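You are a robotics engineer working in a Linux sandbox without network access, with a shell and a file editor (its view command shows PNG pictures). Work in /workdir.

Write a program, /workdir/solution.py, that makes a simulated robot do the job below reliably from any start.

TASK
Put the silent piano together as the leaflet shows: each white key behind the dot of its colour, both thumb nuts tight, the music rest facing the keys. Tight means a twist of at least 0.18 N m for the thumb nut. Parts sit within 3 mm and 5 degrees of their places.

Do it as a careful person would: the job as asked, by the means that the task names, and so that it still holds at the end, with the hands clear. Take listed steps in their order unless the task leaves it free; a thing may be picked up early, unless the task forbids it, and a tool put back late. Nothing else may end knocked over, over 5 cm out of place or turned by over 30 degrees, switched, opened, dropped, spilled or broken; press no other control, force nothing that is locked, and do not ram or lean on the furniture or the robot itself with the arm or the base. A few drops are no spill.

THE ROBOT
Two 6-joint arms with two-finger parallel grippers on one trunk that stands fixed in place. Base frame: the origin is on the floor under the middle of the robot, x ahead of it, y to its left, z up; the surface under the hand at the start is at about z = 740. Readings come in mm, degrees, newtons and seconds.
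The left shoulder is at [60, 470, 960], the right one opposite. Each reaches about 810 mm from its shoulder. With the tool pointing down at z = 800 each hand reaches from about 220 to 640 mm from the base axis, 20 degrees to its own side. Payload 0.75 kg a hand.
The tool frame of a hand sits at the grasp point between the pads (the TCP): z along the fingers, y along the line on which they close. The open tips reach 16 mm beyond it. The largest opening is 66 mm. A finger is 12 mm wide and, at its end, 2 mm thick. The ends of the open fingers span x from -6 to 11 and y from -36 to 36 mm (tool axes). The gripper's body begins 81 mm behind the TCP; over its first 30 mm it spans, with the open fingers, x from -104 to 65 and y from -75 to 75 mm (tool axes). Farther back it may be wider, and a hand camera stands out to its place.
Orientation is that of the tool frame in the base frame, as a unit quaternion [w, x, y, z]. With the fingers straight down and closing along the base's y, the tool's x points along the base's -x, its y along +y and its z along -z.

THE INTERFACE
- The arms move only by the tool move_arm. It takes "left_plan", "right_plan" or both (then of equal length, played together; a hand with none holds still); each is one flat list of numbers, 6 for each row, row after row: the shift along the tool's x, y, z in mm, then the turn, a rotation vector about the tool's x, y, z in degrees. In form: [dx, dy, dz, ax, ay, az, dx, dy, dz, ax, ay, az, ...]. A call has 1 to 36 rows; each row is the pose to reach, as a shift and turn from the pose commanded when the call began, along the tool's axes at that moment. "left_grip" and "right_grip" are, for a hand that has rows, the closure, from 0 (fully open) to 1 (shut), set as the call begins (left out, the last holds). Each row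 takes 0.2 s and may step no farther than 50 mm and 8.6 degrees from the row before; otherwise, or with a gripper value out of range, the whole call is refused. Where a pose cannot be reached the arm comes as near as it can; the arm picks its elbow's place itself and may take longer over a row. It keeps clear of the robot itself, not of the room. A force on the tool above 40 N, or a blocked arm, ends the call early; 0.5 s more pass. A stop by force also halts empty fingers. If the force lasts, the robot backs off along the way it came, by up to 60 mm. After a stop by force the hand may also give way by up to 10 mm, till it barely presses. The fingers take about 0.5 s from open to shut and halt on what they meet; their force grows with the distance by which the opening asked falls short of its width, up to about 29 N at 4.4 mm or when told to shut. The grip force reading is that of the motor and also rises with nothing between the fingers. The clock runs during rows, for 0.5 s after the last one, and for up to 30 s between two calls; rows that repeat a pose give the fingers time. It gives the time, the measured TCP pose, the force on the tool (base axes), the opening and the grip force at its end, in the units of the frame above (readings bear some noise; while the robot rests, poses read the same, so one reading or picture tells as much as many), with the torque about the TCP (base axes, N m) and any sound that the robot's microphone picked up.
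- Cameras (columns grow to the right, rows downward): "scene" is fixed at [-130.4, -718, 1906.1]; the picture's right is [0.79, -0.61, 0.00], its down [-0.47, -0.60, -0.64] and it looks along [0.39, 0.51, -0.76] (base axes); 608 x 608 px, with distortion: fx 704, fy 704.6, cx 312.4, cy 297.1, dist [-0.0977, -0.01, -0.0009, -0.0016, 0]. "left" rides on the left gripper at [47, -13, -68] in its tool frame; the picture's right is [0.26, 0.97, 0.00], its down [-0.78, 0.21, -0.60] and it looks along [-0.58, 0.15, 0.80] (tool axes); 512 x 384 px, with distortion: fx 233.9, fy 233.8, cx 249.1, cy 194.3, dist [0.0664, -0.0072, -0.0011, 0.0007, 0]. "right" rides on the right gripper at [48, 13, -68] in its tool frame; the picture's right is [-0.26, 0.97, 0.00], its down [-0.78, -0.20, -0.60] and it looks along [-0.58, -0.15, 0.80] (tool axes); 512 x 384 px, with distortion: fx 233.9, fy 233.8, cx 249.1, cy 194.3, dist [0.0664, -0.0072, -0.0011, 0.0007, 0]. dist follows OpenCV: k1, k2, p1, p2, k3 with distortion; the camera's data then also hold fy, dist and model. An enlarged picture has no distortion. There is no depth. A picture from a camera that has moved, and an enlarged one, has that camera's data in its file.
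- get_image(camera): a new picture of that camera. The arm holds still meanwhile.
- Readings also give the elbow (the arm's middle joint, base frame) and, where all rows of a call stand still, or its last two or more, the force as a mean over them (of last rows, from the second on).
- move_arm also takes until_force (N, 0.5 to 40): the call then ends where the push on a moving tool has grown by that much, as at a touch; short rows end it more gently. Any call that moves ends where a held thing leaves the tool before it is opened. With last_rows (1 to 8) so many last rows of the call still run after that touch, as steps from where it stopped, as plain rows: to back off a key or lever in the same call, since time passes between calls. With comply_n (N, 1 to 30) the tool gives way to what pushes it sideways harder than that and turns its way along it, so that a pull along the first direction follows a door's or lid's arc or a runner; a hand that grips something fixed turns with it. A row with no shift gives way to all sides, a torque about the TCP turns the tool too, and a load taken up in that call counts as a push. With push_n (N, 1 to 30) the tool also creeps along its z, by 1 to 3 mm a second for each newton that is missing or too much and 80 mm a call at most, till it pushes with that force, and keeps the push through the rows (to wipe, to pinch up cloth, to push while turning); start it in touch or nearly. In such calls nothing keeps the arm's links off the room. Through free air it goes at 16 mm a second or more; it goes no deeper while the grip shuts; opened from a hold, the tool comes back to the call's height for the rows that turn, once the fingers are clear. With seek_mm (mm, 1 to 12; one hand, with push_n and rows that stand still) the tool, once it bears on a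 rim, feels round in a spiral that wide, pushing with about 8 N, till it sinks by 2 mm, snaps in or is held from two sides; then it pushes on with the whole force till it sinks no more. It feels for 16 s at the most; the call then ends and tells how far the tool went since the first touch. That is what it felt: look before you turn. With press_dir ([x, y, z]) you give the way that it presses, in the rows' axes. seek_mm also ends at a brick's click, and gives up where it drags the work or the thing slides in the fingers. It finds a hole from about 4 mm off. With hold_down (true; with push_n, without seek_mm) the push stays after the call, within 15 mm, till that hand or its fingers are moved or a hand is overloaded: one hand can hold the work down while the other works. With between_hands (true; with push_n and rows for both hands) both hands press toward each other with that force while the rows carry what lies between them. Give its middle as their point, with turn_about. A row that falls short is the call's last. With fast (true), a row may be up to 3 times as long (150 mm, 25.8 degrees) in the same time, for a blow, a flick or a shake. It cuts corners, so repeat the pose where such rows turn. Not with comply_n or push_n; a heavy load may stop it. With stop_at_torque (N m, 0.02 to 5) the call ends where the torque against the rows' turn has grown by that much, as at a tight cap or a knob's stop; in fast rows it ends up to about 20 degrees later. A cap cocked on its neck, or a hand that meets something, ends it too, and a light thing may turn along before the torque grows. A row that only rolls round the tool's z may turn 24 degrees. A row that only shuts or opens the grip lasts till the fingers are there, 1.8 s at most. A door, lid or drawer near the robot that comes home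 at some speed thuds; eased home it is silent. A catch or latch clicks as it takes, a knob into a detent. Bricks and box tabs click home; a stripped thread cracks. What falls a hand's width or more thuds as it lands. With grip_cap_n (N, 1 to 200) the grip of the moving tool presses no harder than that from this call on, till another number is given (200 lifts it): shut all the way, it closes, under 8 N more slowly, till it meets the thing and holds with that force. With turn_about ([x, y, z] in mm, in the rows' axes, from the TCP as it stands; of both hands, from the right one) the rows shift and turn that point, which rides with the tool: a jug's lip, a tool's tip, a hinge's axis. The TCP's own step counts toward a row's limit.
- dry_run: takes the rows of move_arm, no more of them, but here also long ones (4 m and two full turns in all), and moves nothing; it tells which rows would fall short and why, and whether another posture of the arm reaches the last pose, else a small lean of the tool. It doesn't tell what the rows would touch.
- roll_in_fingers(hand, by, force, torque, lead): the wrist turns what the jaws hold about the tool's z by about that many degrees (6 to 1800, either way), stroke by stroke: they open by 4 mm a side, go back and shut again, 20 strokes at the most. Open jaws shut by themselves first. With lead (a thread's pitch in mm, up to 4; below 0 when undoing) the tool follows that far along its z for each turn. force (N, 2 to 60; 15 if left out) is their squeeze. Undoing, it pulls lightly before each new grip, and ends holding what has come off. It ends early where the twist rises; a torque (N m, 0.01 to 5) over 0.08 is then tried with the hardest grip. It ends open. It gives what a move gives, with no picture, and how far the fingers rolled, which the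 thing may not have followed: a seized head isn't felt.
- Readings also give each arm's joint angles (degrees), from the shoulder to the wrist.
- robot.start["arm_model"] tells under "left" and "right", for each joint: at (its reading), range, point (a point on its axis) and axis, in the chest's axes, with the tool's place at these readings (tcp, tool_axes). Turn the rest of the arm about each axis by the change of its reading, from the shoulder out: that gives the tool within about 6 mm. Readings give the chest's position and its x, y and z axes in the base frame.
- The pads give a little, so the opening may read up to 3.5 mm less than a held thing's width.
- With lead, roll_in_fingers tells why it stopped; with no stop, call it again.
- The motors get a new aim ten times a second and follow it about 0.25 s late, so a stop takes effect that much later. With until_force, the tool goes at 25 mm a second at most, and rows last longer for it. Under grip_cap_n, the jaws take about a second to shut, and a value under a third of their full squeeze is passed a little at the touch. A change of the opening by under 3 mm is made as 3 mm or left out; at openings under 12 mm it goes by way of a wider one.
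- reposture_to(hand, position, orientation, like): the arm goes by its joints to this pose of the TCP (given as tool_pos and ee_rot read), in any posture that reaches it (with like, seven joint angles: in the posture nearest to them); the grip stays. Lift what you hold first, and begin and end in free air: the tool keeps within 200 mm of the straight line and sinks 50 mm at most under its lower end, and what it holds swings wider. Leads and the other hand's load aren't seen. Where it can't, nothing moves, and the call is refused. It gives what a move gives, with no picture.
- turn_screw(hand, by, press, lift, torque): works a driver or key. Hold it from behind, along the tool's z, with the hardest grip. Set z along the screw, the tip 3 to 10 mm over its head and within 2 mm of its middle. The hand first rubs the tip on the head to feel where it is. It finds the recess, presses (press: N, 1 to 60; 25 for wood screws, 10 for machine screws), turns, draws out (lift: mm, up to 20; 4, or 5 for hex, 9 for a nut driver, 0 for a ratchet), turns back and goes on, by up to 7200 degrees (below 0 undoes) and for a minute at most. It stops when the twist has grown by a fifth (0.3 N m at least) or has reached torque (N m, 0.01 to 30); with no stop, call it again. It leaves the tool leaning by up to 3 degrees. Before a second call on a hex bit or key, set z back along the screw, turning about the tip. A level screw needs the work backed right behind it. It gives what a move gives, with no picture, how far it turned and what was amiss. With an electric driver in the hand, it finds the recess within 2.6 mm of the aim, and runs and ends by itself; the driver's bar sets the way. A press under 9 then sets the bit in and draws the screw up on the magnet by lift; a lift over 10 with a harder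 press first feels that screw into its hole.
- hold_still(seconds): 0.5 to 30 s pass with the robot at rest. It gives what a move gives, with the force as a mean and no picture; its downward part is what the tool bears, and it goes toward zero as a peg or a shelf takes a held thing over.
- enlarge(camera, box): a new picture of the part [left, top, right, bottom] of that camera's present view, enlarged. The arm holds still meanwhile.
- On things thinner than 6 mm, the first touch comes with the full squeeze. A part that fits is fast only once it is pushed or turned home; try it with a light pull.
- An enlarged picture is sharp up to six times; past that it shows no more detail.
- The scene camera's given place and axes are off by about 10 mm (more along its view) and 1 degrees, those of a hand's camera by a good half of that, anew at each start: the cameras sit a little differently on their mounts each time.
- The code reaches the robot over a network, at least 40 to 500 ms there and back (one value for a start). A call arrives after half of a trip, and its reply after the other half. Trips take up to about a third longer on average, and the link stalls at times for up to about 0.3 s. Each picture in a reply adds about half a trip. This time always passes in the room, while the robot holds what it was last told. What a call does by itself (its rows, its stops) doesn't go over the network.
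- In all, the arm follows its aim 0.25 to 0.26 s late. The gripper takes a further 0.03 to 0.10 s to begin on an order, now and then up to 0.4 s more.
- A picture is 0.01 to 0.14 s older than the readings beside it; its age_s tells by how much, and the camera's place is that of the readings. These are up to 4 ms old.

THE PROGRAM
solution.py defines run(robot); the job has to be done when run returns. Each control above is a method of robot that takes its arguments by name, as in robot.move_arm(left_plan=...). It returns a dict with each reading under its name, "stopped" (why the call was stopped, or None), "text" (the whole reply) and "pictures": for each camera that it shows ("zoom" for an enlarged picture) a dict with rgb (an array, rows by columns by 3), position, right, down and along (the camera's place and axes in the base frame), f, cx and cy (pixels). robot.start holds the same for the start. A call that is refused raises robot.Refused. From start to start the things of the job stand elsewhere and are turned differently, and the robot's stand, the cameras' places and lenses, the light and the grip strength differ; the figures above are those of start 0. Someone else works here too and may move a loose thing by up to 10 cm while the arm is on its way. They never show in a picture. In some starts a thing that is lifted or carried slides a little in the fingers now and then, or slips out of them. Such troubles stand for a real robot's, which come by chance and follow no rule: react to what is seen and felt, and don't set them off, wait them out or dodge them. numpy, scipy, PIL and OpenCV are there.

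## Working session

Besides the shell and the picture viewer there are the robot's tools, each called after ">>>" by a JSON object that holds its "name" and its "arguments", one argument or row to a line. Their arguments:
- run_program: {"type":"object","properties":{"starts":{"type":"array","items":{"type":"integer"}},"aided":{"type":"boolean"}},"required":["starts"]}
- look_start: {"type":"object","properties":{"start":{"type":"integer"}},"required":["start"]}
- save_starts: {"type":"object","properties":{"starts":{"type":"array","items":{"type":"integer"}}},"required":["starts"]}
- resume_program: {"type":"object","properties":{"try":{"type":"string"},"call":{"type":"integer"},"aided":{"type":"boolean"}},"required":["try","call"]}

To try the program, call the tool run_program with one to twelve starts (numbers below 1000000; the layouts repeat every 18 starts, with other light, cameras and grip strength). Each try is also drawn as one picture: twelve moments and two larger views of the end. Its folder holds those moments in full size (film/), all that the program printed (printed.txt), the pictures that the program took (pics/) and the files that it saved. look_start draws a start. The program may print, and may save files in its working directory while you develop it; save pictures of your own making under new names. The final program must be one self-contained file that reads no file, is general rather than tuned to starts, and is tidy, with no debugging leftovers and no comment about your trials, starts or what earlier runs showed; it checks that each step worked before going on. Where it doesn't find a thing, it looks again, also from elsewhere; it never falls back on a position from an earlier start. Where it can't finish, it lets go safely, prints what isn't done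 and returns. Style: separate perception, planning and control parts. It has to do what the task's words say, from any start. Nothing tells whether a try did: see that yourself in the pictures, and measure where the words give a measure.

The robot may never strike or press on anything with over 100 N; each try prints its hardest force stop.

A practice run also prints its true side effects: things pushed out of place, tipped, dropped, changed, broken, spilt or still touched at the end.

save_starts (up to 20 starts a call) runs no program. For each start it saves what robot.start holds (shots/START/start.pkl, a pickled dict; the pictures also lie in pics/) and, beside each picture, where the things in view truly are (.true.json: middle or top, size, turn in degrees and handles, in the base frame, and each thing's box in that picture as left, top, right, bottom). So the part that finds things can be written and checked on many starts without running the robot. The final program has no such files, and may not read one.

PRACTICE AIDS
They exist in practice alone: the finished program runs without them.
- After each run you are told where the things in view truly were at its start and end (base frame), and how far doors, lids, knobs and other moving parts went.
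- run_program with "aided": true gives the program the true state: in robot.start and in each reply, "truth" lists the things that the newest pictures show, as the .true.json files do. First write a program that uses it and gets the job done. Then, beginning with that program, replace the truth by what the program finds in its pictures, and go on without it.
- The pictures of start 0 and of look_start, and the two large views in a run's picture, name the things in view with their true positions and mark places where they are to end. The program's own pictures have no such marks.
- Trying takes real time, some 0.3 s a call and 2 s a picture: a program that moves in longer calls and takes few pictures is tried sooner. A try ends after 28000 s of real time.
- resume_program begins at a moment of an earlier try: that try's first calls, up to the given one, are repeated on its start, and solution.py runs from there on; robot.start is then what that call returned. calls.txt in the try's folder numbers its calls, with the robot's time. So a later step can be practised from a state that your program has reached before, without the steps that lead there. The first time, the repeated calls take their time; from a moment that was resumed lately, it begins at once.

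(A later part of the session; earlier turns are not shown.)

```bash
cd /workdir && cat src/i_job.py
```

```text
# ======================================================================
# Control: turning a thumb nut
# ======================================================================

class Screwing:
    """Turns a nut down its stud, stroke by stroke. The hand swings about the stud, so it may lean to reach it."""

    TWIST, TIGHT = 0.28, 0.22
    PITCH, THREAD_START = 1.0, 6.5
    CLEAR = NUT_SIZE + 10
    HOP = 7.0

    def __init__(self, scene, arm, nut, seat):
        self.scene, self.arm, self.nut, self.seat = scene, arm, nut, seat
        self.hold = turn("z", yaw_of(arm.tool() @ inverse(nut.grasp.hold))) @ nut.grasp.hold
        self.home = apply(scene.bed.pose @ seat.pose, (0, 0, 0))
        low, high = stroke_range(arm.chain, Relief(scene), pose(self.home), self.hold)
        self.stroke = np.clip((high - low) // 30 * 30, 30, 300)
        self.end = min(low + (high - low - self.stroke) / 2, max(low, -LEAST_STROKE))
        self.height, self.correction, self.pull = self.THREAD_START, np.zeros(3), np.zeros(3)
        self.idle_torques = None

    def grip_point(self):
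        return (self.arm.tool() @ inverse(self.hold))[:3, 3]

    def angle(self):
        return self.end - 30 + (yaw_of(self.arm.tool() @ inverse(self.hold)) - self.end + 30) % 360

    def tool_at(self, point, angle):
        return pose(point) @ turn("z", angle) @ self.hold

    def swing(self, centre, by, move, fast, **options):
        """Swing the hand about the upright through `centre`; it shifts by `move` early on."""
        start = pose(-centre) @ self.arm.goal()
        fractions = np.linspace(0, 1, int(abs(by) / (24 if fast else 8)) + 2)[1:]
        self.arm.sweep([pose(centre + move * min(3 * f, 1)) @ turn("z", f * by) @ start for f in fractions], fast=fast, **options)

    def twist(self, centre, by, move, fast=False):
        """Turn the nut clockwise; tells whether the twist grew to the set amount."""
        try:
            self.swing(centre, by, move + UP * self.PITCH * by / 360, fast, stop_at_torque=self.TWIST)
        except Stopped as stop:
            return "torque" in str(stop)
        return False

    def check_on_stud(self):
        """Make sure, before letting go, that the held nut has the stud in its bore."""
        picture = self.arm.picture()
        self.scene.measure_hold(picture, self.nut)
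        self.scene.follow_bed(picture)
        offset = self.seat.offsets(self.scene.bed.pose, self.nut.pose)[0]
        if np.hypot(*offset[:2]) > 1.5 or offset[2] > self.seat.depth + 0.3:
            raise Trouble("the thumb nut didn't go on its stud")

    def start(self):
        """Set the held nut, which hovers over the stud, on the thread and give it a first stroke."""
        arm, nut = self.arm, self.nut
        height = self.seat.offsets(self.scene.bed.pose, arm.tool() @ nut.in_hand)[0, 2]
        arm.rise(self.THREAD_START - 2.5 - height, 2.0)
        self.check_on_stud()
        centre = (arm.goal() @ nut.in_hand)[:3, 3]
        self.twist(centre, self.end, np.zeros(3))
        try:
            self.check_on_stud()
        except Trouble:
            self.swing(centre, -self.angle(), np.zeros(3), fast=False)
            raise
        nut.holder, nut.stud = None, self.seat

    def sight(self):
        """Correct the nut's height on the stud by a picture; tells whether that showed it."""
        height = self.scene.height_on_stud(self.arm.picture(), self.nut, self.height)
        if height is not None:
            self.height = max((self.height + height) / 2, 0.0)
        return height is not None

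    def nut_point(self):
        return apply(self.scene.bed.pose @ self.seat.pose, self.height * UP)

    def hover(self):
        """The posture from which the work can be taken up again."""
        return self.arm.chain.joints(self.tool_at(self.nut_point() + HOVER * UP, self.end + self.stroke))

    def regrip(self):
        """Swing back with open fingers and bring them around the nut anew, learning how far the arm lands off."""
        arm, start = self.arm, self.end + self.stroke
        arm.grip(self.CLEAR)
        if start - self.angle() > 5:
            self.swing(self.grip_point(), start - self.angle(), self.HOP * UP, fast=self.nut.grasp.tilt == 0)
        for allowed in (2.0, 2.5, 3.5):
            point = self.nut_point()
            arm.ease(self.tool_at(point + self.correction, start), self.HOP)
            self.correction = np.clip(self.correction - 0.5 * (self.grip_point() - point), -4, 4)
            self.sight()
            if np.abs(self.grip_point() - self.nut_point()).max() < allowed:
                return
        raise Trouble("the fingers didn't get around the thumb nut")

    def squeeze(self):
        self.arm.grip(0.0)
        if abs(self.arm.opening - NUT_SIZE + 1) > 2.5:
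            raise Trouble("the fingers didn't close on the thumb nut")

    def turn_on(self):
        """One stroke, steered so that it doesn't drag the bed. Tells whether the nut's twist stopped it."""
        self.regrip()
        self.squeeze()
        before, angle = self.grip_point(), self.angle()
        far_to_go = self.nut.grasp.tilt == 0 and self.height > 1.5 + self.PITCH * self.stroke / 360
        stopped = self.twist((self.arm.goal() @ inverse(self.hold))[:3, 3], -self.stroke, self.pull, far_to_go)
        dragged, lead = self.grip_point() - before, self.PITCH * (angle - self.angle()) / 360
        if not stopped:
            homeward = np.clip((self.home - self.nut_point()) * (0.2, 0.2, 0), -1, 1)
            self.pull = np.clip(self.pull + 0.5 * (homeward - lead * UP - dragged), -3, 3)
            self.scene.bed.pose = shift(*dragged[:2] / 2) @ self.scene.bed.pose
        self.height = max(self.height - lead, 0.0)
        return stopped

    def feel(self):
        """The torque about the upright after each of a few small steps."""
        centre, torques = (self.arm.goal() @ inverse(self.hold))[:3, 3], []
        for _ in range(int(min(self.stroke, 42) // 6)):
            self.swing(centre, -6, np.zeros(3), fast=False)
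            torques.append(self.arm.moment[2])
        return np.array(torques)

    def twist_taken(self):
        """The twist that the nut takes: what small steps need with it, beyond what they need with open fingers."""
        if self.idle_torques is None:
            self.regrip()
            self.idle_torques = self.feel()
        self.regrip()
        self.squeeze()
        return (self.feel() - self.idle_torques).max()

    def tighten(self):
        """Go on until the nut is down and takes the wanted twist, or has had the fingers slip round it for two turns."""
        unchecked = slipped = 0
        for _ in range(int(4200 / self.stroke)):
            stopped = self.turn_on()
            unchecked += self.stroke * (self.height < 0.8)
            if self.height < 1.5 and (stopped or unchecked >= 240):
                slipped += max(unchecked, 120) * (self.height < 0.5)
                if self.twist_taken() > self.TIGHT or slipped > 900:
                    return
                unchecked = 0
        raise Trouble("the thumb nut doesn't get tight")


# ======================================================================
# Control: handling the parts
# ======================================================================

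class Job(Rig):
    """Fits the parts one after the other, checking each move by sight."""

    CAPTURE = {"white": 1.1, "black": 1.0, "rail": 1.2, "nut": 0.8, "rest": 1.1}
    SEATED = 2.5

    def __init__(self, robot):
        super().__init__(robot)
        self.screwing = self.last_arm = None

    def close_on(self, arm, part, grasp):
        """Bring the open fingers beside a part and shut them on it."""
        tool, outward, correction = grasp.tool(part.pose), part.pose[:3, :3] @ grasp.outward, np.zeros(3)
        for height, allowed in ((25.0, 2.2), (14.0, 2.8), (14.0, 4.5)):
            arm.ease(pose(correction) @ tool, height, outward)
            miss = (arm.tool() - tool)[:3, 3]
            if np.linalg.norm(miss) < allowed and abs(miss @ outward) < 3.3:
                break
            correction -= np.clip(0.4 * miss, -1.5, 1.5)
        else:
            raise Trouble(f"the fingers didn't get beside the {part.name}")
        arm.grip(0.0)
        if not -4.5 < arm.opening - grasp.width < 2.5:
            arm.grip(grasp.opening)
            raise Trouble(f"the fingers didn't close on the {part.name}")
        across_pads = to_vector(inverse(arm.tool()) @ tool) * (1, 0, 1, 0, 1, 0)
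        part.holder, part.grasp, part.in_hand, part.misses = arm.hand, grasp, from_vector(across_pads) @ inverse(grasp.hold), 0
        part.failures[arm.hand, grasp] -= 1
        self.last_arm = arm

    def fetch(self, pick):
        """Take a part from where it lies and see how it sits in the fingers."""
        scene, part, grasp, arm = self.scene, pick.part, pick.grasp, self.arms[pick.hand]
        planned = part.pose
        part.failures[arm.hand, grasp] += 1
        self.travel(arm, arm.chain.joints(grasp.tool(planned, HOVER)), grasp.opening)
        scene.confirm(arm.picture(), part)
        if max(gap(planned, part.pose)) > 6:
            part.failures[arm.hand, grasp] -= 0.8
            raise Trouble(f"the {part.name} has moved")
        part.last_pose = part.pose
        self.close_on(arm, part, grasp)
        arm.rise(16.0 if part.flat() else HOVER)
        scene.measure_hold(arm.picture(), part)

    def hand_over(self, part):
        """Pass a part that is held by a side or its bottom to the other hand, a step toward turning it upright."""
        scene, giver, held = self.scene, self.arms[part.holder], part.grasp
        plan = Planner(scene).exchange(part, Hold(giver.hand, held, inverse(part.in_hand), 0.0))
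        if plan.pose is None or part.misses >= TRIES_PER_HOLD:
            part.misses += 1
            return self.set_down(part, part.last_pose)
        taker, grasp = self.arms[plan.hand], plan.grasp
        part.misses += 1
        part.failures[taker.hand, grasp] += 1
        self.travel(giver, giver.chain.joints(plan.pose @ inverse(part.in_hand)))
        scene.measure_hold(giver.picture(), part)
        way_out = pose(STANDOFF * part.pose[:3, :3] @ held.outward) @ giver.goal()
        self.go(taker, taker.chain.joints(grasp.tool(part.pose, STANDOFF)), grasp.opening + 14)
        try:
            taker.slide(grasp.tool(part.pose, HOVER + 10))
            scene.sight_offered(taker.picture(), part)
            self.close_on(taker, part, grasp)
        except Trouble:
            taker.grip(grasp.opening + 14)
            taker.slide(grasp.tool(part.pose, STANDOFF))
            raise
        giver.grip(held.opening + 10)
        giver.slide(way_out)
        self.park(giver)
        scene.measure_hold(taker.picture(), part)

    def let_go(self, arm, part):
        part.pose, part.holder = arm.tool() @ part.in_hand, None
        arm.grip(part.grasp.release)
        arm.rise(HOVER)

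    def set_down(self, part, spot):
        arm = self.arms[part.holder]
        part.failures[arm.hand, part.grasp] += part.misses
        part.relays += 1
        self.travel(arm, arm.chain.joints(raised(spot, 14.0) @ inverse(part.in_hand)))
        arm.slide(raised(spot, -1.0) @ inverse(part.in_hand), 4.0)
        self.let_go(arm, part)
        part.pose = level(part.pose) if stands_flat(spot) else part.pose
        self.scene.confirm(arm.picture(), part)

    def sight_on_bed(self, arm, part):
        picture = arm.picture()
        self.scene.measure_hold(picture, part)
        self.scene.follow_bed(picture)

    def align(self, arm, part, seat):
        """Bring a part's holes just above their pins."""
        bed, tolerance, correction = self.scene.bed, self.CAPTURE[part.kind], np.zeros(3)

        def miss():
            offsets = seat.offsets(bed.pose, arm.tool() @ part.in_hand)
            return max(np.linalg.norm(offsets[:, :2], axis=1).max(), np.abs(offsets[:, 2] - seat.depth - 4).max() / 3)

        for attempt in range(3):
            for again in range(4):
                tool = raised(seat.nearest(bed.pose, arm.tool() @ part.in_hand), seat.depth + 4) @ inverse(part.in_hand)
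                arm.ease(pose(correction) @ tool, 20.0 if part.kind == "black" else 12.0)
                if miss() < tolerance * (1 + 0.1 * again):
                    break
                correction += 0.25 * np.clip((tool - arm.tool())[:3, 3], -2, 2)
            self.sight_on_bed(arm, part)
            if miss() < tolerance * (1.3 + 0.3 * attempt):
                return
        raise Trouble(f"the {part.name} doesn't come over its pins")

    def lower(self, arm, part, delivery):
        """Take a part down over its pins. If it lands on them, rub it about lightly until the holes find them."""
        scene, seat = self.scene, delivery.seat
        bottom = raised(arm.goal(), delivery.lift - seat.depth - 4)
        for rubs in range(3):
            arm.slide(bottom, 3.5)
            scene.measure_hold(arm.picture(), part)
            offsets = seat.offsets(scene.bed.pose, part.pose)
            aside = np.abs(offsets[:, :2]).max()
            if offsets[:, 2].max() < seat.depth - 4 and aside < 5:
                return
            if aside > 3.5 or rubs == 2:
                raise Trouble(f"the {part.name} didn't go over its pins")
            goal = seat.nearest(scene.bed.pose, part.pose)
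            bottom = pose(-0.5 * goal[:3, :2] @ offsets[:, :2].mean(0)) @ raised(goal, delivery.lift) @ inverse(part.in_hand)
            centre = raised(bottom, seat.depth - 6 - delivery.lift)
            arm.slide(centre, 3.5)
            arm.sweep([shift(2 * np.cos(angle), 2 * np.sin(angle)) @ centre for angle in np.linspace(0, 2 * np.pi, 11)] + [centre])

    def insert(self, part, delivery):
        """Lower the held part over its pins and leave it there."""
        scene, seat, arm = self.scene, delivery.seat, self.arms[part.holder]
        part.misses += 1
        self.travel(arm, arm.chain.joints(raised(delivery.pose, seat.depth + 18) @ inverse(part.in_hand)))
        self.sight_on_bed(arm, part)
        self.align(arm, part, seat)
        if part.kind == "nut":
            self.screwing = Screwing(scene, arm, part, seat)
            self.screwing.start()
            return self.finish_nut()
        self.lower(arm, part, delivery)
        self.let_go(arm, part)
        self.settle(arm, part, seat)

    def height_in_seat(self, arm, part, seat):
        """How high a part stands on its pins, seen from where the hand is or else from farther off."""
        height = self.scene.above_seat(arm.picture(), part, seat)
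        for picture in self.views_of(part.shape, part.pose, 2) if height is None else ():
            height = self.scene.above_seat(picture, part, seat)
            if height is not None:
                break
        if height is None or height > seat.depth - 3:
            raise Trouble(f"the {part.name} isn't on its pins")
        return height

    def settle(self, arm, part, seat):
        """See that a part has sunk to its seat, and press it home with shut fingers if it hasn't."""
        for presses in range(3):
            height = self.height_in_seat(arm, part, seat)
            if height < self.SEATED + presses:
                return self.scene.join(part, seat)
            tool = seat.nearest(self.scene.bed.pose, part.pose) @ part.touch(part.grasp)
            self.travel(arm, arm.chain.joints(raised(tool, height + 18)))
            arm.grip(0.0)
            arm.ease(tool, height + 8)
            arm.rise(25.0, **arm.closure(part.grasp.opening))
        raise Trouble(f"the {part.name} doesn't sink to its seat")

    def finish_nut(self):
        arm, nut = self.screwing.arm, self.screwing.nut
        self.screwing.tighten()
        arm.grip(Screwing.CLEAR)
        arm.rise(HOVER)
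        self.scene.join(nut, nut.stud)

    def resume_nut(self):
        """Go back to a nut that was left on its stud, if it is still there."""
        scene, screwing, nut = self.scene, self.screwing, self.screwing.nut
        self.travel(screwing.arm, screwing.hover(), Screwing.CLEAR)
        if not screwing.sight() and screwing.height > screwing.THREAD_START - 1:
            nut.stud = None
            nut.lose()
            raise Trouble("the thumb nut has come off its stud")
        self.finish_nut()

    def drag(self, part):
        """Pull a part out of a tight place with the shut fingertips on its top."""
        hand, tool, move = Planner(self.scene).drag(part)
        arm = self.arms[hand]
        part.relays += 1
        self.travel(arm, arm.chain.joints(raised(tool, 20.0)))
        arm.grip(0.0)
        arm.ease(raised(tool, -3.0), 15.0)
        arm.slide(pose(move) @ arm.goal(), 5.0)
        arm.rise(HOVER)
        part.pose = pose(move) @ part.pose
        part.lose()
        self.search(most=6)

    def take_up(self, parts):
        """With empty hands: see to a fallen part or a half-turned nut, else fetch the next part."""
        scene, planner = self.scene, Planner(self.scene)
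        strays = [part for part in scene.parts if part.loose() and not part.flat()]
        for stray in strays:
            seat = stray in parts and stray.kind != "nut" and stray.misses <= TRIES_PER_HOLD and scene.pinned_seat(stray)
            if seat:
                stray.misses += 2
                return self.settle(self.last_arm, stray, seat)
            pick = planner.rescue(stray)
            if pick.hand:
                return self.fetch(pick)
        ready = [part for part in parts if part.loose() and part.flat()]
        on_bed = [stray for stray in strays if scene.bed.covers(apply(stray.pose, stray.shape.points)).any()]
        if any(part.stud for part in parts):
            self.resume_nut()
        elif on_bed or not ready:
            self.drag((on_bed or [stray for stray in strays if stray in parts])[0])
        else:
            pick = planner.next_pick(ready)
            self.fetch(pick)
            if pick.spot is not None:
                self.set_down(pick.part, pick.spot)

    def deliver(self, part, due):
        """Get rid of the held part: to the other hand, to the table or, if that is `due`, to its seat."""
        if part.grasp.quarter_turns:
            return self.hand_over(part)
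        delivery = Planner(self.scene).delivery(part, due)
        if delivery.seat is None:
            self.set_down(part, delivery.pose)
        else:
            self.insert(part, delivery)

    def step(self, parts):
        """One move toward seating one of the parts."""
        scene = self.scene
        for wanted in ([scene.bed], parts):
            if all(part.pose is None for part in wanted):
                self.search()
            if all(part.pose is None for part in wanted):
                raise Trouble(f"the {wanted[0].name} is not to be seen")
        if scene.held() is None:
            self.take_up(parts)
        while scene.held() is not None:
            self.deliver(scene.held(), scene.held() in parts)

    def recover(self):
        """Get clear of the work after a setback, and look for what it has made go missing."""
        scene, part = self.scene, self.scene.held()
        if part is not None:
            arm = self.arms[part.holder]
            arm.grip(0.0)
            if abs(arm.opening - part.grasp.width + 1) > 3.5:
                part.pose = arm.tool() @ part.in_hand
                part.lose()
        elif self.screwing and self.screwing.nut.stud:
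            self.screwing.arm.grip(Screwing.CLEAR)
        for arm in self.arms.values():
            if arm.tool()[2, 3] < TABLE_Z + 170:
                arm.rise(30.0)
        if scene.held() is None:
            self.search(most=6)

    def unseated(self, kind):
        return [part for part in self.scene.parts if part.kind == kind and part.seat is None]

    def fit_all(self, kind):
        """Seat all parts of a kind, retrying after setbacks."""
        setbacks = 0
        for _ in range(12 + 6 * len(self.unseated(kind))):
            try:
                self.step(self.unseated(kind))
                setbacks = 0
            except Trouble:
                setbacks += 1
                if setbacks > 8:
                    raise
                with suppress(Trouble):
                    self.recover()
            if not self.unseated(kind):
                return
        raise Trouble(f"the {self.unseated(kind)[0].name} doesn't get to its place")

    def withdraw(self):
        """Put down whatever is still held and take the hands clear."""
        with suppress(Trouble):
            self.recover()
        for _ in range(3):
            if self.scene.held() is not None:
                with suppress(Trouble):
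                    self.scene.bed.pose = self.scene.bed.last_pose if self.scene.bed.pose is None else self.scene.bed.pose
                    self.deliver(self.scene.held(), due=False)
        for arm in sorted(self.arms.values(), key=lambda arm: abs(arm.tool()[1, 3])):
            with suppress(Trouble):
                self.park(arm)


def run(robot):
    job = Job(robot)
    try:
        job.survey()
        for kind in STEPS:
            job.fit_all(kind)
    except (Trouble, robot.Refused) as trouble:
        left = Counter(part.name for kind in STEPS for part in job.unseated(kind))
        print(f"Stopped: {trouble}. Not fitted: {', '.join(f'{count} x {name}' for name, count in left.items())}.")
    else:
        print("The piano is put together.")
    job.withdraw()
```

```bash
cd /workdir && cat src/e_plan.py src/f_moves.py
```

```text
# ======================================================================
# Planning: clearances, routes and views
# ======================================================================

def underside(shape):
    """Points all over a shape's bounding box, leaving out its inside."""
    axes = [np.linspace(low, high, int((high - low) / 12) + 2) for low, high in zip(shape.low, shape.high)]
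    points = grid(*axes)
    return points[np.isclose(np.abs(points - shape.middle), shape.extent).sum(1) >= 2]


class Relief:
    """The heights of everything on the table, to check clearances against."""

    ORIGIN, SIZE = np.array([100.0, -850.0]), (900, 1700)
    ARM_FOOT = ((125, 25.0), (80, 250.0))
    TRUNK_FRONT, TRUNK_HEIGHT = 178, 92.0

    def __init__(self, scene, without=(), reserved=()):
        self.table = scene.table
        heights = np.zeros(self.SIZE, np.float32)
        bodies = [(part.shape, T) for part, T in scene.obstacles() if part not in without]
        tops = [apply(T, solid.corners()) for shape, T in [*bodies, *reserved] for solid in shape.solids]
        for corners in sorted(tops, key=lambda corners: corners[:, 2].max()):
            outline = cv2.convexHull(np.round(8 * (corners[:, 1::-1] - self.ORIGIN[::-1])).astype(np.int32))
            cv2.fillConvexPoly(heights, outline, float(corners[:, 2].max() - TABLE_Z), shift=3)
        for chain in scene.chains.values():
            for radius, height in self.ARM_FOOT:
                cv2.circle(heights, np.round(chain.shoulder[1::-1] - self.ORIGIN[::-1]).astype(int).tolist(), radius, height, -1)
        trunk = heights[:self.TRUNK_FRONT - int(self.ORIGIN[0])]
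        trunk[:] = np.maximum(trunk, self.TRUNK_HEIGHT)
        if self.table is not None:
            heights = np.maximum(heights, cv2.resize(self.table.heights, self.SIZE[::-1]))
        self.near = cv2.dilate(heights, np.ones((5, 5), np.uint8))
        self.wide = cv2.dilate(heights, np.ones((15, 15), np.uint8))

    def cells(self, points):
        cells = np.clip(points[..., :2] - self.ORIGIN + 0.5, 0, np.array(self.SIZE) - 1).astype(int)
        return cells[..., 0], cells[..., 1]

    def draped(self, shape, near):
        """Batches of poses, around `near`, of a shape that rests on other things like a rod along its x."""
        places = grid(*[np.arange(-135.0, 136, 3)] * 2)
        places = places[np.linalg.norm(places, axis=1) < 136] + near[:2, 3]
        rear, front = (np.linspace(0, end, 10)[1:] for end in (shape.low[0], shape.high[0]))
        for yaw in np.radians(yaw_of(near) + np.arange(-75, 76, 3)):
            along, across = np.array([[np.cos(yaw), np.sin(yaw), 0], [-np.sin(yaw), np.cos(yaw), 0]])
            behind, ahead = (self.wide[self.cells(places[:, None] + side[:, None] * along[:2])] for side in (rear, front))
            slopes = (ahead[:, None] - behind[..., None]) / (front - rear[:, None])
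            heights = (behind[..., None] - slopes * rear[:, None]).reshape(len(places), -1)
            rows = np.nonzero((heights.max(1) > 1) & (heights.max(1) < 90))[0]
            chords = heights[rows].argmax(1)
            x = unit(along + slopes.reshape(len(places), -1)[rows, chords, None] * UP)
            yield pose(np.c_[places[rows], TABLE_Z + heights[rows, chords]], np.stack([x, across + 0 * x, np.cross(x, across)], -1))

    def room(self, poses, points, wide=True):
        """For each pose, how far the lowest of the points stays above what is under it."""
        world = points @ np.swapaxes(poses[..., :3, :3], -1, -2) + poses[..., None, :3, 3]
        return (world[..., 2] - TABLE_Z - (self.wide if wide else self.near)[self.cells(world)]).min(-1)

    def hand_room(self, tools, opening):
        """Height to spare under a hand that works close to things."""
        ends, others = hand_points(round(opening))
        return np.minimum(self.room(tools, ends, wide=False), self.room(tools, others) - 5)


def straight(chain, start, goal, step=8.0):
    """Joint angles along the straight way between two tool poses."""
    distance, angle = gap(start, goal)
    count = int(max(distance / step, angle / 3)) + 1
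    return chain.joints(np.stack([between(start, goal, k / count) for k in range(1, count + 1)]))


def swings(chain, start, goal):
    """Ways between two postures: first one that turns about the vertical, then the joints' own."""
    count = int(np.abs((goal - start) * (2, 2, 2, 1, 1, 1)).max() / 4) + 2
    fractions = np.linspace(0, 1, count + 1)[1:]
    A, B = chain.tool(start), chain.tool(goal)
    by_joints = goal[0] - start[0] - goal[5] + start[5]
    heading = by_joints + wrap(yaw_of(B @ turn("z", 90)) - yaw_of(A @ turn("z", 90)) - by_joints)
    wrists = [(T @ shift(z=-chain.HAND))[:3, 3] for T in (A, B)]
    ends = [pose(rotation=T[:3, :3]) for T in (A, turn("z", -heading) @ B)]
    yield chain.joints(np.stack([pose(wrists[0] + f * (wrists[1] - wrists[0])) @ turn("z", f * heading)
                                 @ between(*ends, f) @ shift(z=chain.HAND) for f in fractions]))
    yield start + fractions[:, None] * (goal - start)


def route(chain, relief, start, goal, opening, load=None):
    """A free way from one posture to another: up, across as low as will do, and down.

    `load` is the held part, which has to stay over the table. Returns the joint angles, or None.
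    """
    points = np.concatenate(hand_points(round(opening)))
    if load is not None:
        points = np.concatenate([points, apply(load.in_hand, underside(load.shape))])
    ends = [chain.tool(start), chain.tool(goal)]

    def across(a, b):
        for way in swings(chain, a, b):
            if chain.slack(way).min() > -2 and np.abs(np.diff(way, axis=0)).max() < 30:
                tools = np.stack([chain.tool(q) for q in way])
                if relief.room(tools, points).min() > 12 and (load is None or over_table(tools)):
                    return way

    def over_table(tools):
        inland = relief.table.from_edge((tools @ load.in_hand @ np.r_[load.shape.middle, 1])[:, :3])
        return inland.min() >= min(inland[0], inland[-1], 50) - 8

    lifts = [max(0.0, 18 - relief.room(T, points)) for T in ends]
    levels = [T[2, 3] + min(lift, 90.0) for T, lift in zip(ends, lifts)]
    for extra in (0, 15, 35, 60, 90, 130):
        tops = [raised(T, max(level, min(levels) + extra) - T[2, 3]) for T, level in zip(ends, levels)]
        up, down = straight(chain, ends[0], tops[0]), straight(chain, tops[1], ends[1])
        a, b = up[-1], chain.joints(tops[1])
        if min(chain.slack(np.vstack([up, down, b]))) < -2:
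            break
        stops = [[]] if extra < 60 else [[]] + [[q] for q in detours(chain, a, b)]
        for stop in stops:
            legs = [across(*leg) for leg in zip([a] + stop, stop + [b])]
            if all(leg is not None for leg in legs):
                return np.vstack([up, *legs, down])
    return None


def detours(chain, start, goal):
    """Postures beside the way between two others."""
    middles = (chain.tool(q) for q in ((start + goal) / 2, 0.8 * start + 0.2 * goal, 0.2 * start + 0.8 * goal))
    postures = [chain.joints(shift(x, 0, z) @ middle) for middle in middles
                for x, z in ((-60, 0), (60, 0), (-130, 20), (0, 80), (-100, 100))]
    return [q for q in postures if chain.slack(q) > 0]


class Views:
    """A stock of postures, high over the near half of the table, from which a hand can look."""

    def __init__(self, chain, side):
        rng = np.random.default_rng(0)
        draws = rng.uniform((220, -60, 890, -180, -10, -25), (440, 640, 1080, 180, 50, 25), (4000, 6))
        tools = np.stack([pointing((x, side * y, z), *angles) for x, y, z, *angles in draws])
        postures = chain.joints(tools)
        usable = (chain.slack(postures) > 6) & (postures[:, 2] > 28) & (np.abs(postures[:, 3]) < 70)
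        self.chain, self.postures, self.tools = chain, postures[usable], tools[usable]

    def sight(self, lens, points, farthest):
        """Which points each posture would show, through the lens of an earlier picture."""
        shown = []
        for cameras in np.array_split(self.tools @ self.chain.camera_in_tool(), 20):
            offsets = points - cameras[:, None, :3, 3]
            distances = np.linalg.norm(offsets, axis=2)
            shown.append(lens.shows(lens.project(offsets @ cameras[:, :3, :3]), 12)
                         & (distances < farthest) & (-offsets[..., 2] > 0.66 * distances))
        return np.concatenate(shown)

    def travel(self, q):
        return np.abs((self.postures - q) * (2, 2, 2, 1, 1, 1)).max(1)

    def worth(self, lens, points, interest, q):
        """How much of interest each posture would show, for the way there from `q`."""
        far, near = (self.sight(lens, points, farthest) @ np.float32(interest) for farthest in (480, 340))
        return (far + 0.4 * near) / (1 + self.travel(q) / 1500)


# ======================================================================
# Planning: which hand takes which part how, and where it puts it
# ======================================================================

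Hold = namedtuple("Hold", "hand grasp hold cost")
Pick = namedtuple("Pick", "part hand grasp cost spot")
Delivery = namedtuple("Delivery", "pose seat lift")
Exchange = namedtuple("Exchange", "pose hand grasp cost")
Slide = namedtuple("Slide", "goal hand grasp cost")
HOVER = 36.0
STANDOFF = 110.0
LEAST_STROKE = 60
RELAY_COST = 1.5
TRIES_PER_HOLD = 3


def strain(chain, tools, margin=3.0):
    """How hard tool poses, and those just above them, are to reach: 0 at ease, infinite out of reach."""
    q = chain.joints(np.stack([tools, raised(tools, HOVER)]))
    stretch = np.maximum(52 - q[..., 2], 0) / 20
    cramp = np.maximum(14 - np.minimum(q - chain.LOW, chain.HIGH - q)[..., [0, 1, 3, 4, 5]], 0) / 12
    cost = stretch ** 2 + (cramp ** 2).sum(-1)
    return np.where((chain.slack(q) > margin) & (q[..., 2] > 19 + 2 * margin), cost, np.inf).max(0)


def stroke_range(chain, relief, axis, hold):
    """How far (degrees) a hand that holds a nut can swing about its upright `axis`, clockwise and back."""
    limits = []
    for sign in (-1, 1):
        angles = sign * np.arange(0.0, 330.0, 5.0)
        tools = np.stack([axis @ turn("z", angle) @ hold for angle in angles])
        q, room = chain.joints(raised(tools, 8)), relief.room(tools, hand_points(36)[1])
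        good = (chain.slack(q) > 2) & (q[:, 2] > min(26, q[0, 2] - 4)) & (room > min(6, room[0] - 1))
        good[1:] &= np.abs(np.diff(q, axis=0)).max(1) < 20
        limits.append(angles[max(np.argmin(np.r_[good, False]) - 1, 0)])
    return limits


class Planner:
    """Chooses grasps and places for the scene as it stands."""

    SPOTS = np.stack([shift(x, y, TABLE_Z) @ turn("z", yaw) for x, y, yaw
                      in grid(np.arange(225.0, 620, 26), np.arange(-420.0, 421, 28), np.arange(0.0, 360, 30))])
    BESIDE_BED = np.stack([turn("z", side) @ shift(x, y) @ turn("z", yaw) for side, x, y, yaw
                           in grid((0, 180), np.arange(-160.0, 161, 20), np.arange(156.0, 200, 5), (0, 90, 180, 270))])

    MEETINGS = np.stack([shift(x, y, TABLE_Z + z) @ turn("z", yaw) @ turn("x", roll) for x, y, z, yaw, roll
                         in grid((290, 340, 390, 440), (-110, 0, 110), (100, 140, 180), (-20, 0, 20, 160, 180, 200), range(0, 360, 15))])

    def __init__(self, scene):
        self.scene, self.chains, self.relief = scene, scene.chains, Relief(scene)
        self.known_takers = {}

    def seating(self, part, hand, grasp, hold, margin=3.0):
        """The best way to seat a part that is held so, and its cost."""
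        options = [(np.inf, None)]
        for seat in self.scene.open_seats(part) if grasp.exact else ():
            goals = seat.poses(self.scene.bed.pose)
            tools = raised(goals, min(seat.depth, 12)) @ hold
            costs = strain(self.chains[hand], tools, margin) + grasp.cost
            lifts = np.maximum(2.0 - self.relief.hand_room(goals @ hold, grasp.release), 0.0)
            costs[lifts > max(seat.depth - 5 - margin, 4 - margin)] = np.inf
            if part.kind == "nut":
                steps = LEAST_STROKE // 15
                costs = np.max([np.roll(costs, step) for step in range(steps + 1)], axis=0)
                roll = self.chains[hand].joints(tools)[:, 5]
                costs = costs + np.nan_to_num(roll + 170) / 600
                costs[~(np.roll(roll, steps) > roll)] = np.inf
            best = costs.argmin()
            options.append((costs[best], Delivery(goals[best], seat, lifts[best])))
        return min(options, key=lambda option: option[0])

    def takers(self, part):
        """The hands and grasps that can seat a part, with their costs."""
        if (part.kind, part.note) not in self.known_takers:
            costs, takers = {}, []
            for hand, grasp in product(HANDS, [grasp for grasp in part.grasps if grasp.exact]):
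                key = (hand, grasp.tilt if part.kind == "nut" else grasp)
                if key not in costs:
                    costs[key] = self.seating(part, hand, grasp, grasp.hold)[0]
                takers.append(Hold(hand, grasp, grasp.hold, costs[key]))
            self.known_takers[part.kind, part.note] = [taker for taker in takers if taker.cost < np.inf]
        return self.known_takers[part.kind, part.note]

    def givers(self, part, without=()):
        """The hands and grasps that can lift a part from where it lies, with their costs."""
        relief = Relief(self.scene, without=[part, *without])
        facing = {grasp: part.pose[2, :3] @ grasp.outward for grasp in part.grasps if not (grasp.rescue and part.flat())}
        grasps = [grasp for grasp in facing if facing[grasp] > 0.6 and relief.hand_room(grasp.tool(part.pose), grasp.opening) > 1]
        givers = (Hold(hand, grasp, grasp.hold, strain(self.chains[hand], grasp.tool(part.pose)) + 0.3 * grasp.cost
                       + 4 * (1 - facing[grasp]) + part.failures[hand, grasp]) for hand, grasp in product(HANDS, grasps))
        return [giver for giver in givers if giver.cost < np.inf]

    def direct(self, part):
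        """The best way to take a part straight to its seat."""
        seating = {(taker.hand, taker.grasp): taker.cost for taker in self.takers(part)}
        picks = [Pick(part, hand, grasp, cost + seating.get((hand, grasp), np.inf), None)
                 for hand, grasp, _, cost in self.givers(part)]
        return min(picks, key=lambda pick: pick.cost, default=Pick(part, None, None, np.inf, None))

    def free_spots(self, part, relief):
        """Where on the table a part could lie, and what each place costs."""
        base = underside(part.shape)
        base = np.c_[base, np.ones(len(base))][base[:, 2] < 1]
        spots = self.SPOTS[::12] if part.kind == "nut" else np.concatenate([self.SPOTS, level(self.scene.bed.pose) @ self.BESIDE_BED])
        spots = spots[self.scene.table.from_edge(spots @ np.r_[part.shape.middle, 1]) > 20]
        spots = spots[self.scene.table.from_edge(base @ np.swapaxes(spots, 1, 2)).min(1) > 6]
        spots = spots[relief.room(spots, base[:, :3]) > -1]
        middles = (spots @ np.r_[part.shape.middle, 1])[:, :3]
        tight = relief.room(spots, base[:, :3] + 8 * np.sign(base[:, :3] - part.shape.middle) * (1, 1, 0)) < -1
        return spots, np.linalg.norm(middles - part.pose[:3, 3], axis=1) / 600 + 15 / self.scene.table.from_edge(middles) + 0.5 * tight

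    def relay(self, part, givers, without=(), reserved=(), takers=None):
        """The best spot on the table for one of the `givers` to leave a part for a hand that can seat it."""
        relief, takers = Relief(self.scene, [part, *without], reserved), takers or self.takers(part)
        spots, costs = self.free_spots(part, relief)
        best = Pick(part, None, None, np.inf, None)
        if not (givers and takers and len(spots)):
            return best
        give, take = (np.array([strain(self.chains[way.hand], spots @ way.hold) + way.cost for way in ways])
                      for ways in (givers, takers))

        def cheapest(ways, prices, spot, margin):
            free = (k for k in np.argsort(prices)[:np.isfinite(prices).sum()]
                    if relief.hand_room(spot @ ways[k].hold, ways[k].grasp.opening + margin) > 1)
            return next(((ways[k], prices[k]) for k in free), (None, np.inf))

        bounds = costs + give.min(0) + take.min(0)
        for index in np.argsort(bounds):
            if bounds[index] >= best.cost - 0.1:
                break
            giver, price = cheapest(givers, give[:, index], spots[index], 0)
            cost = costs[index] + price + cheapest(takers, take[:, index], spots[index], 6)[1]
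            if cost < best.cost:
                best = Pick(part, giver.hand, giver.grasp, cost, spots[index])
        return best

    def uncover(self, part):
        """The move that clears away a neighbour which keeps every hand from a part."""
        others = [other for other in self.scene.parts if other.kind in STEPS and other.loose() and other is not part]
        for other in sorted(others, key=lambda other: gap(other.pose, part.pose)[0])[:4]:
            if self.givers(part, [other]):
                pick = self.relay(other, self.givers(other), reserved=[(part.shape.padded(90, 90), part.pose)])
                if pick.spot is not None:
                    return pick
        raise Trouble(f"no hand can get at the {part.name}")

    def make_room(self, part):
        """The move that clears away what keeps a part from being taken or passed on."""
        if not self.givers(part):
            return self.uncover(part)
        for kinds in (("nut",), ("nut", "rail"), STEPS):
            movable = [other for other in self.scene.parts if other.kind in kinds and other.loose() and other is not part]
            wish = self.relay(part, self.givers(part), movable)
            if wish.spot is not None:
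                room = part.shape.padded(22, 10)
                outline = apply(wish.spot, underside(room))
                for other in sorted(movable, key=lambda other: -other.covers(outline, 10).sum())[:2]:
                    pick = self.relay(other, self.givers(other), reserved=[(room, wish.spot)])
                    if pick.spot is not None and other.covers(outline, 10).any():
                        return pick
        raise Trouble(f"no hand can get the {part.name} to its place")

    def next_pick(self, parts):
        """The part to fetch next, if need be only to pass it on by way of the table."""
        parts = sorted(parts, key=lambda part: abs(part.pose[1, 3]))
        best = min(map(self.direct, parts), key=lambda pick: pick.cost)
        for part in parts:
            toll = RELAY_COST * (1 + part.relays)
            if best.cost > min((taker.cost for taker in self.takers(part)), default=np.inf) + toll:
                pick = self.relay(part, self.givers(part))
                if pick.cost + toll < best.cost:
                    return pick
        return best if best.cost < np.inf else self.make_room(parts[0])

    def rescue(self, part):
        """The best way to take up a part that has fallen over or onto something."""
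        best = Pick(part, None, None, np.inf, None)
        for giver in sorted(self.givers(part), key=lambda giver: giver.cost + giver.grasp.quarter_turns)[:12]:
            cost = giver.cost + (self.exchange(part, giver).cost if giver.grasp.quarter_turns else 0.5 * giver.grasp.exact)
            if cost < best.cost:
                best = Pick(part, giver.hand, giver.grasp, cost, None)
        return best

    def drag(self, part):
        """How a fingertip can drag a part that no grasp reaches: the hand, its pose on the part, and the shift."""
        relief, outline = Relief(self.scene, without=[part]), underside(part.shape)
        moves = np.stack([apply(turn("z", heading), (30, 0, 0)) for heading in range(0, 360, 30)])
        places = apply(part.pose, outline) + moves[:, None]
        crowding = np.minimum(relief.wide[relief.cells(places)], 30).mean(1) + 30 * (self.scene.table.from_edge(places).min(1) < 10)
        move = moves[np.argsort(crowding)[part.relays % 3]]
        tools = {grasp: part.pose @ part.touch(grasp) for grasp in part.grasps if part.pose[2, :3] @ grasp.outward > 0.6}
        costs = {(hand, grasp): strain(self.chains[hand], np.stack([tool, pose(move) @ tool])).max() + abs(grasp.tilt) / 30
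                 + part.failures[hand, grasp] for hand, (grasp, tool) in product(HANDS, tools.items())
                 if relief.hand_room(np.stack([tool, pose(move) @ tool]), 0).min() > -2}
        if min(costs.values(), default=np.inf) == np.inf:
            raise Trouble(f"no hand can get at the {part.name}")
        hand, grasp = min(costs, key=costs.get)
        part.failures[hand, grasp] += 1
        return hand, tools[grasp], move

    def exchange(self, part, giver):
        """Where and how the other hand can take a part over, from a face that is nearer to its top."""
        hand, best = HANDS[1 - HANDS.index(giver.hand)], Exchange(None, None, None, np.inf)
        poses = self.MEETINGS @ part.lies[0].pose
        costs = (poses[:, 2, 3] - TABLE_Z) / 200

        def effort(hand, grasp, hold):
            chain, tools = self.chains[hand], poses @ hold
            drawn_back = poses @ pose(STANDOFF * grasp.outward) @ hold
            outboard = np.sign(chain.shoulder[1]) * (poses[:, 1, :3] @ grasp.outward)
            able = (outboard > 0.4) & (chain.slack(chain.joints(drawn_back)) > 3)
            able[able] = self.relief.room(tools[able], hand_bulk()) > 20
            return np.where(able, strain(chain, tools), np.inf)

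        costs = costs + effort(giver.hand, giver.grasp, giver.hold)
        costs[self.relief.room(poses, underside(part.shape)) < 30] = np.inf
        poses, costs = poses[costs < np.inf], costs[costs < np.inf]
        prices = {grasp: grasp.cost + 3 * grasp.quarter_turns + part.failures[hand, grasp] for grasp in part.grasps
                  if grasp.quarter_turns < giver.grasp.quarter_turns and (grasp.rescue or part.kind == "rest")}
        for grasp in sorted(prices, key=prices.get) if len(poses) else ():
            if prices[grasp] + costs.min() < best.cost and hands_apart(giver.hold, grasp.hold):
                totals = costs + prices[grasp] + effort(hand, grasp, grasp.hold)
                if totals.min() < best.cost:
                    best = Exchange(poses[totals.argmin()], hand, grasp, totals.min())
        return best

    def delivery(self, part, due):
        """Where the held part goes: to its seat if that is `due` and the hand can get it there, else to the table."""
        hold = Hold(part.holder, part.grasp, inverse(part.in_hand), 0.0)
        cost, delivery = self.seating(part, *hold[:3], margin=0.0)
        if due and cost < np.inf and part.misses < TRIES_PER_HOLD:
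            return delivery
        spot = self.relay(part, [hold]).spot
        if spot is None and not stands_flat(part.last_pose):
            spot = self.relay(part, [hold], takers=[hold]).spot
        return Delivery(part.last_pose if spot is None else spot, None, 0.0)


class SlidePlanner(Planner):
    """Plans how the bed is slid over the table by its rail: within easy reach for the nuts, and back again."""

    MOVES = grid(np.arange(-180.0, 1, 15), np.arange(-330.0, 331, 15), [0])
    CENTRE = np.array([0.0, 10.0])
    EASY_ELBOW, AT_HOME = 62.0, 22.0

    def __init__(self, scene):
        super().__init__(scene)
        self.start = level(scene.bed.pose)
        self.rail = next(part for part in scene.parts if part.kind == "rail")
        self.loose = [part for part in scene.parts if part.loose() and part is not scene.bed]
        self.fixed = Relief(scene, without=[scene.bed, *self.loose])

    def in_the_way(self, goal):
        """The loose parts that the bed would meet; None if it would meet anything else or leave the table."""
        rim = underside(self.scene.bed.shape.padded(8, 8))
        points = np.concatenate([apply(T, rim[rim[:, 2] < 1]) for T in stations(self.start, goal, 15)])
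        points = points[~self.scene.bed.covers(points, 10)]
        if (self.fixed.near[self.fixed.cells(points)] > 1).any() or (self.scene.table.from_edge(points) < -20).any():
            return None
        return [part for part in self.loose if part.covers(points, 8).any()]

    def handle(self, goal):
        """The hold on the rail that is within reach all the way and twists the bed the least."""
        push = unit((inverse(self.start) @ goal)[:2, 3])
        slides = [Slide(goal, None, None, np.inf)]
        for hand, grasp in product(HANDS, [grasp for grasp in self.rail.grasps if grasp.exact]):
            hold = self.rail.seat.pose @ grasp.hold
            tools, lever = np.stack([self.start, goal]) @ hold, apply(hold @ PAD, (0, 0, 0))[:2] - self.CENTRE
            cost = strain(self.chains[hand], tools).max() + abs(grasp.tilt - 10) / 50 + self.rail.failures[hand, grasp] \
                + abs(lever[0] * push[1] - lever[1] * push[0]) / 40 - lever @ push / 400
            if cost < slides[-1].cost and np.ptp(self.chains[hand].joints(tools), axis=0).max() < 90 \
                    and min(self.relief.hand_room(tools[0], grasp.opening), self.fixed.hand_room(tools[1], grasp.opening)) > 1:
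                slides.append(Slide(goal, hand, grasp, cost))
        return slides[-1]

    def clear_way(self, part, goal):
        """How a loose part can be laid aside, out of the bed's way and near the hand that the bed goes to."""
        hand = min(HANDS, key=lambda hand: np.linalg.norm(self.chains[hand].shoulder - goal[:3, 3]))
        upright = [Hold(hand, grasp, grasp.hold, 0.0) for grasp in part.grasps if grasp.tilt == 0]
        reserved = [(self.scene.bed.shape.padded(24, 24), T) for T in stations(self.start, goal, 40)]
        return self.relay(part, self.givers(part), reserved=reserved, takers=upright if part.kind == "nut" else None)

    def best(self, goals, costs, worst):
        """The slide to the cheapest goal or, before that, the pick that clears its way; None if none costs under `worst`."""
        best, costs = None, costs + np.linalg.norm(goals[:, :3, 3] - self.start[:3, 3], axis=1) / 120
        for index in np.argsort(costs)[:60]:
            blockers = self.in_the_way(goals[index]) if costs[index] < worst - 0.2 else None
            cost = np.inf if blockers is None else costs[index] + sum(0.7 + 0.5 * part.relays for part in blockers)
            slide = self.handle(goals[index]) if cost < worst - 0.2 else None
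            if slide and cost + slide.cost / 2 < worst - 0.2:
                plan = self.clear_way(blockers[0], slide.goal) if blockers else slide
                best, worst = (plan, cost + slide.cost / 2) if plan.hand else (best, worst)
        return best

    def toward_hands(self, nuts):
        """What brings the open studs near enough for an upright hand; None if one of them is that near."""
        goals = pose(np.vstack([np.zeros(3), self.MOVES])) @ self.start
        tools = np.stack([goals @ seat.pose @ nuts[0].grasps[0].hold for seat in self.scene.open_seats(nuts[0])])
        givers, costs = [self.givers(nut) for nut in nuts], []
        for hand in HANDS:
            fetching = [min([RELAY_COST] + [way.cost + way.grasp.cost for way in ways if way.hand == hand]) for ways in givers]
            stretch = (np.maximum(self.EASY_ELBOW - np.nan_to_num(self.chains[hand].joints(tools)[..., 2]), 0) / 7) ** 2
            if stretch[:, 0].min() + min(fetching) < 1.5 or not any(givers):
                return None
            costs.append(np.minimum(stretch, 9.0).sum(0) + sum(fetching))
        costs = np.min(costs, axis=0)
        usable = [index for index in np.nonzero(costs < costs[0] - 1)[0] if self.in_the_way(goals[index]) is not None]
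        return self.best(goals[usable], costs[usable], costs[0] + 1.5)

    def homeward(self, home):
        """What brings the bed back to where it stood, or just short of that; None if it is there."""
        distance, angle = gap(self.start, home)
        if distance < 1.7 * self.AT_HOME and angle < 15:
            return None
        offsets = grid((-self.AT_HOME, -self.AT_HOME / 2), (-self.AT_HOME / 2, 0, self.AT_HOME / 2), [0])
        return self.best(pose(offsets) @ home, np.abs(offsets[:, 1]) / 50, np.inf)
```

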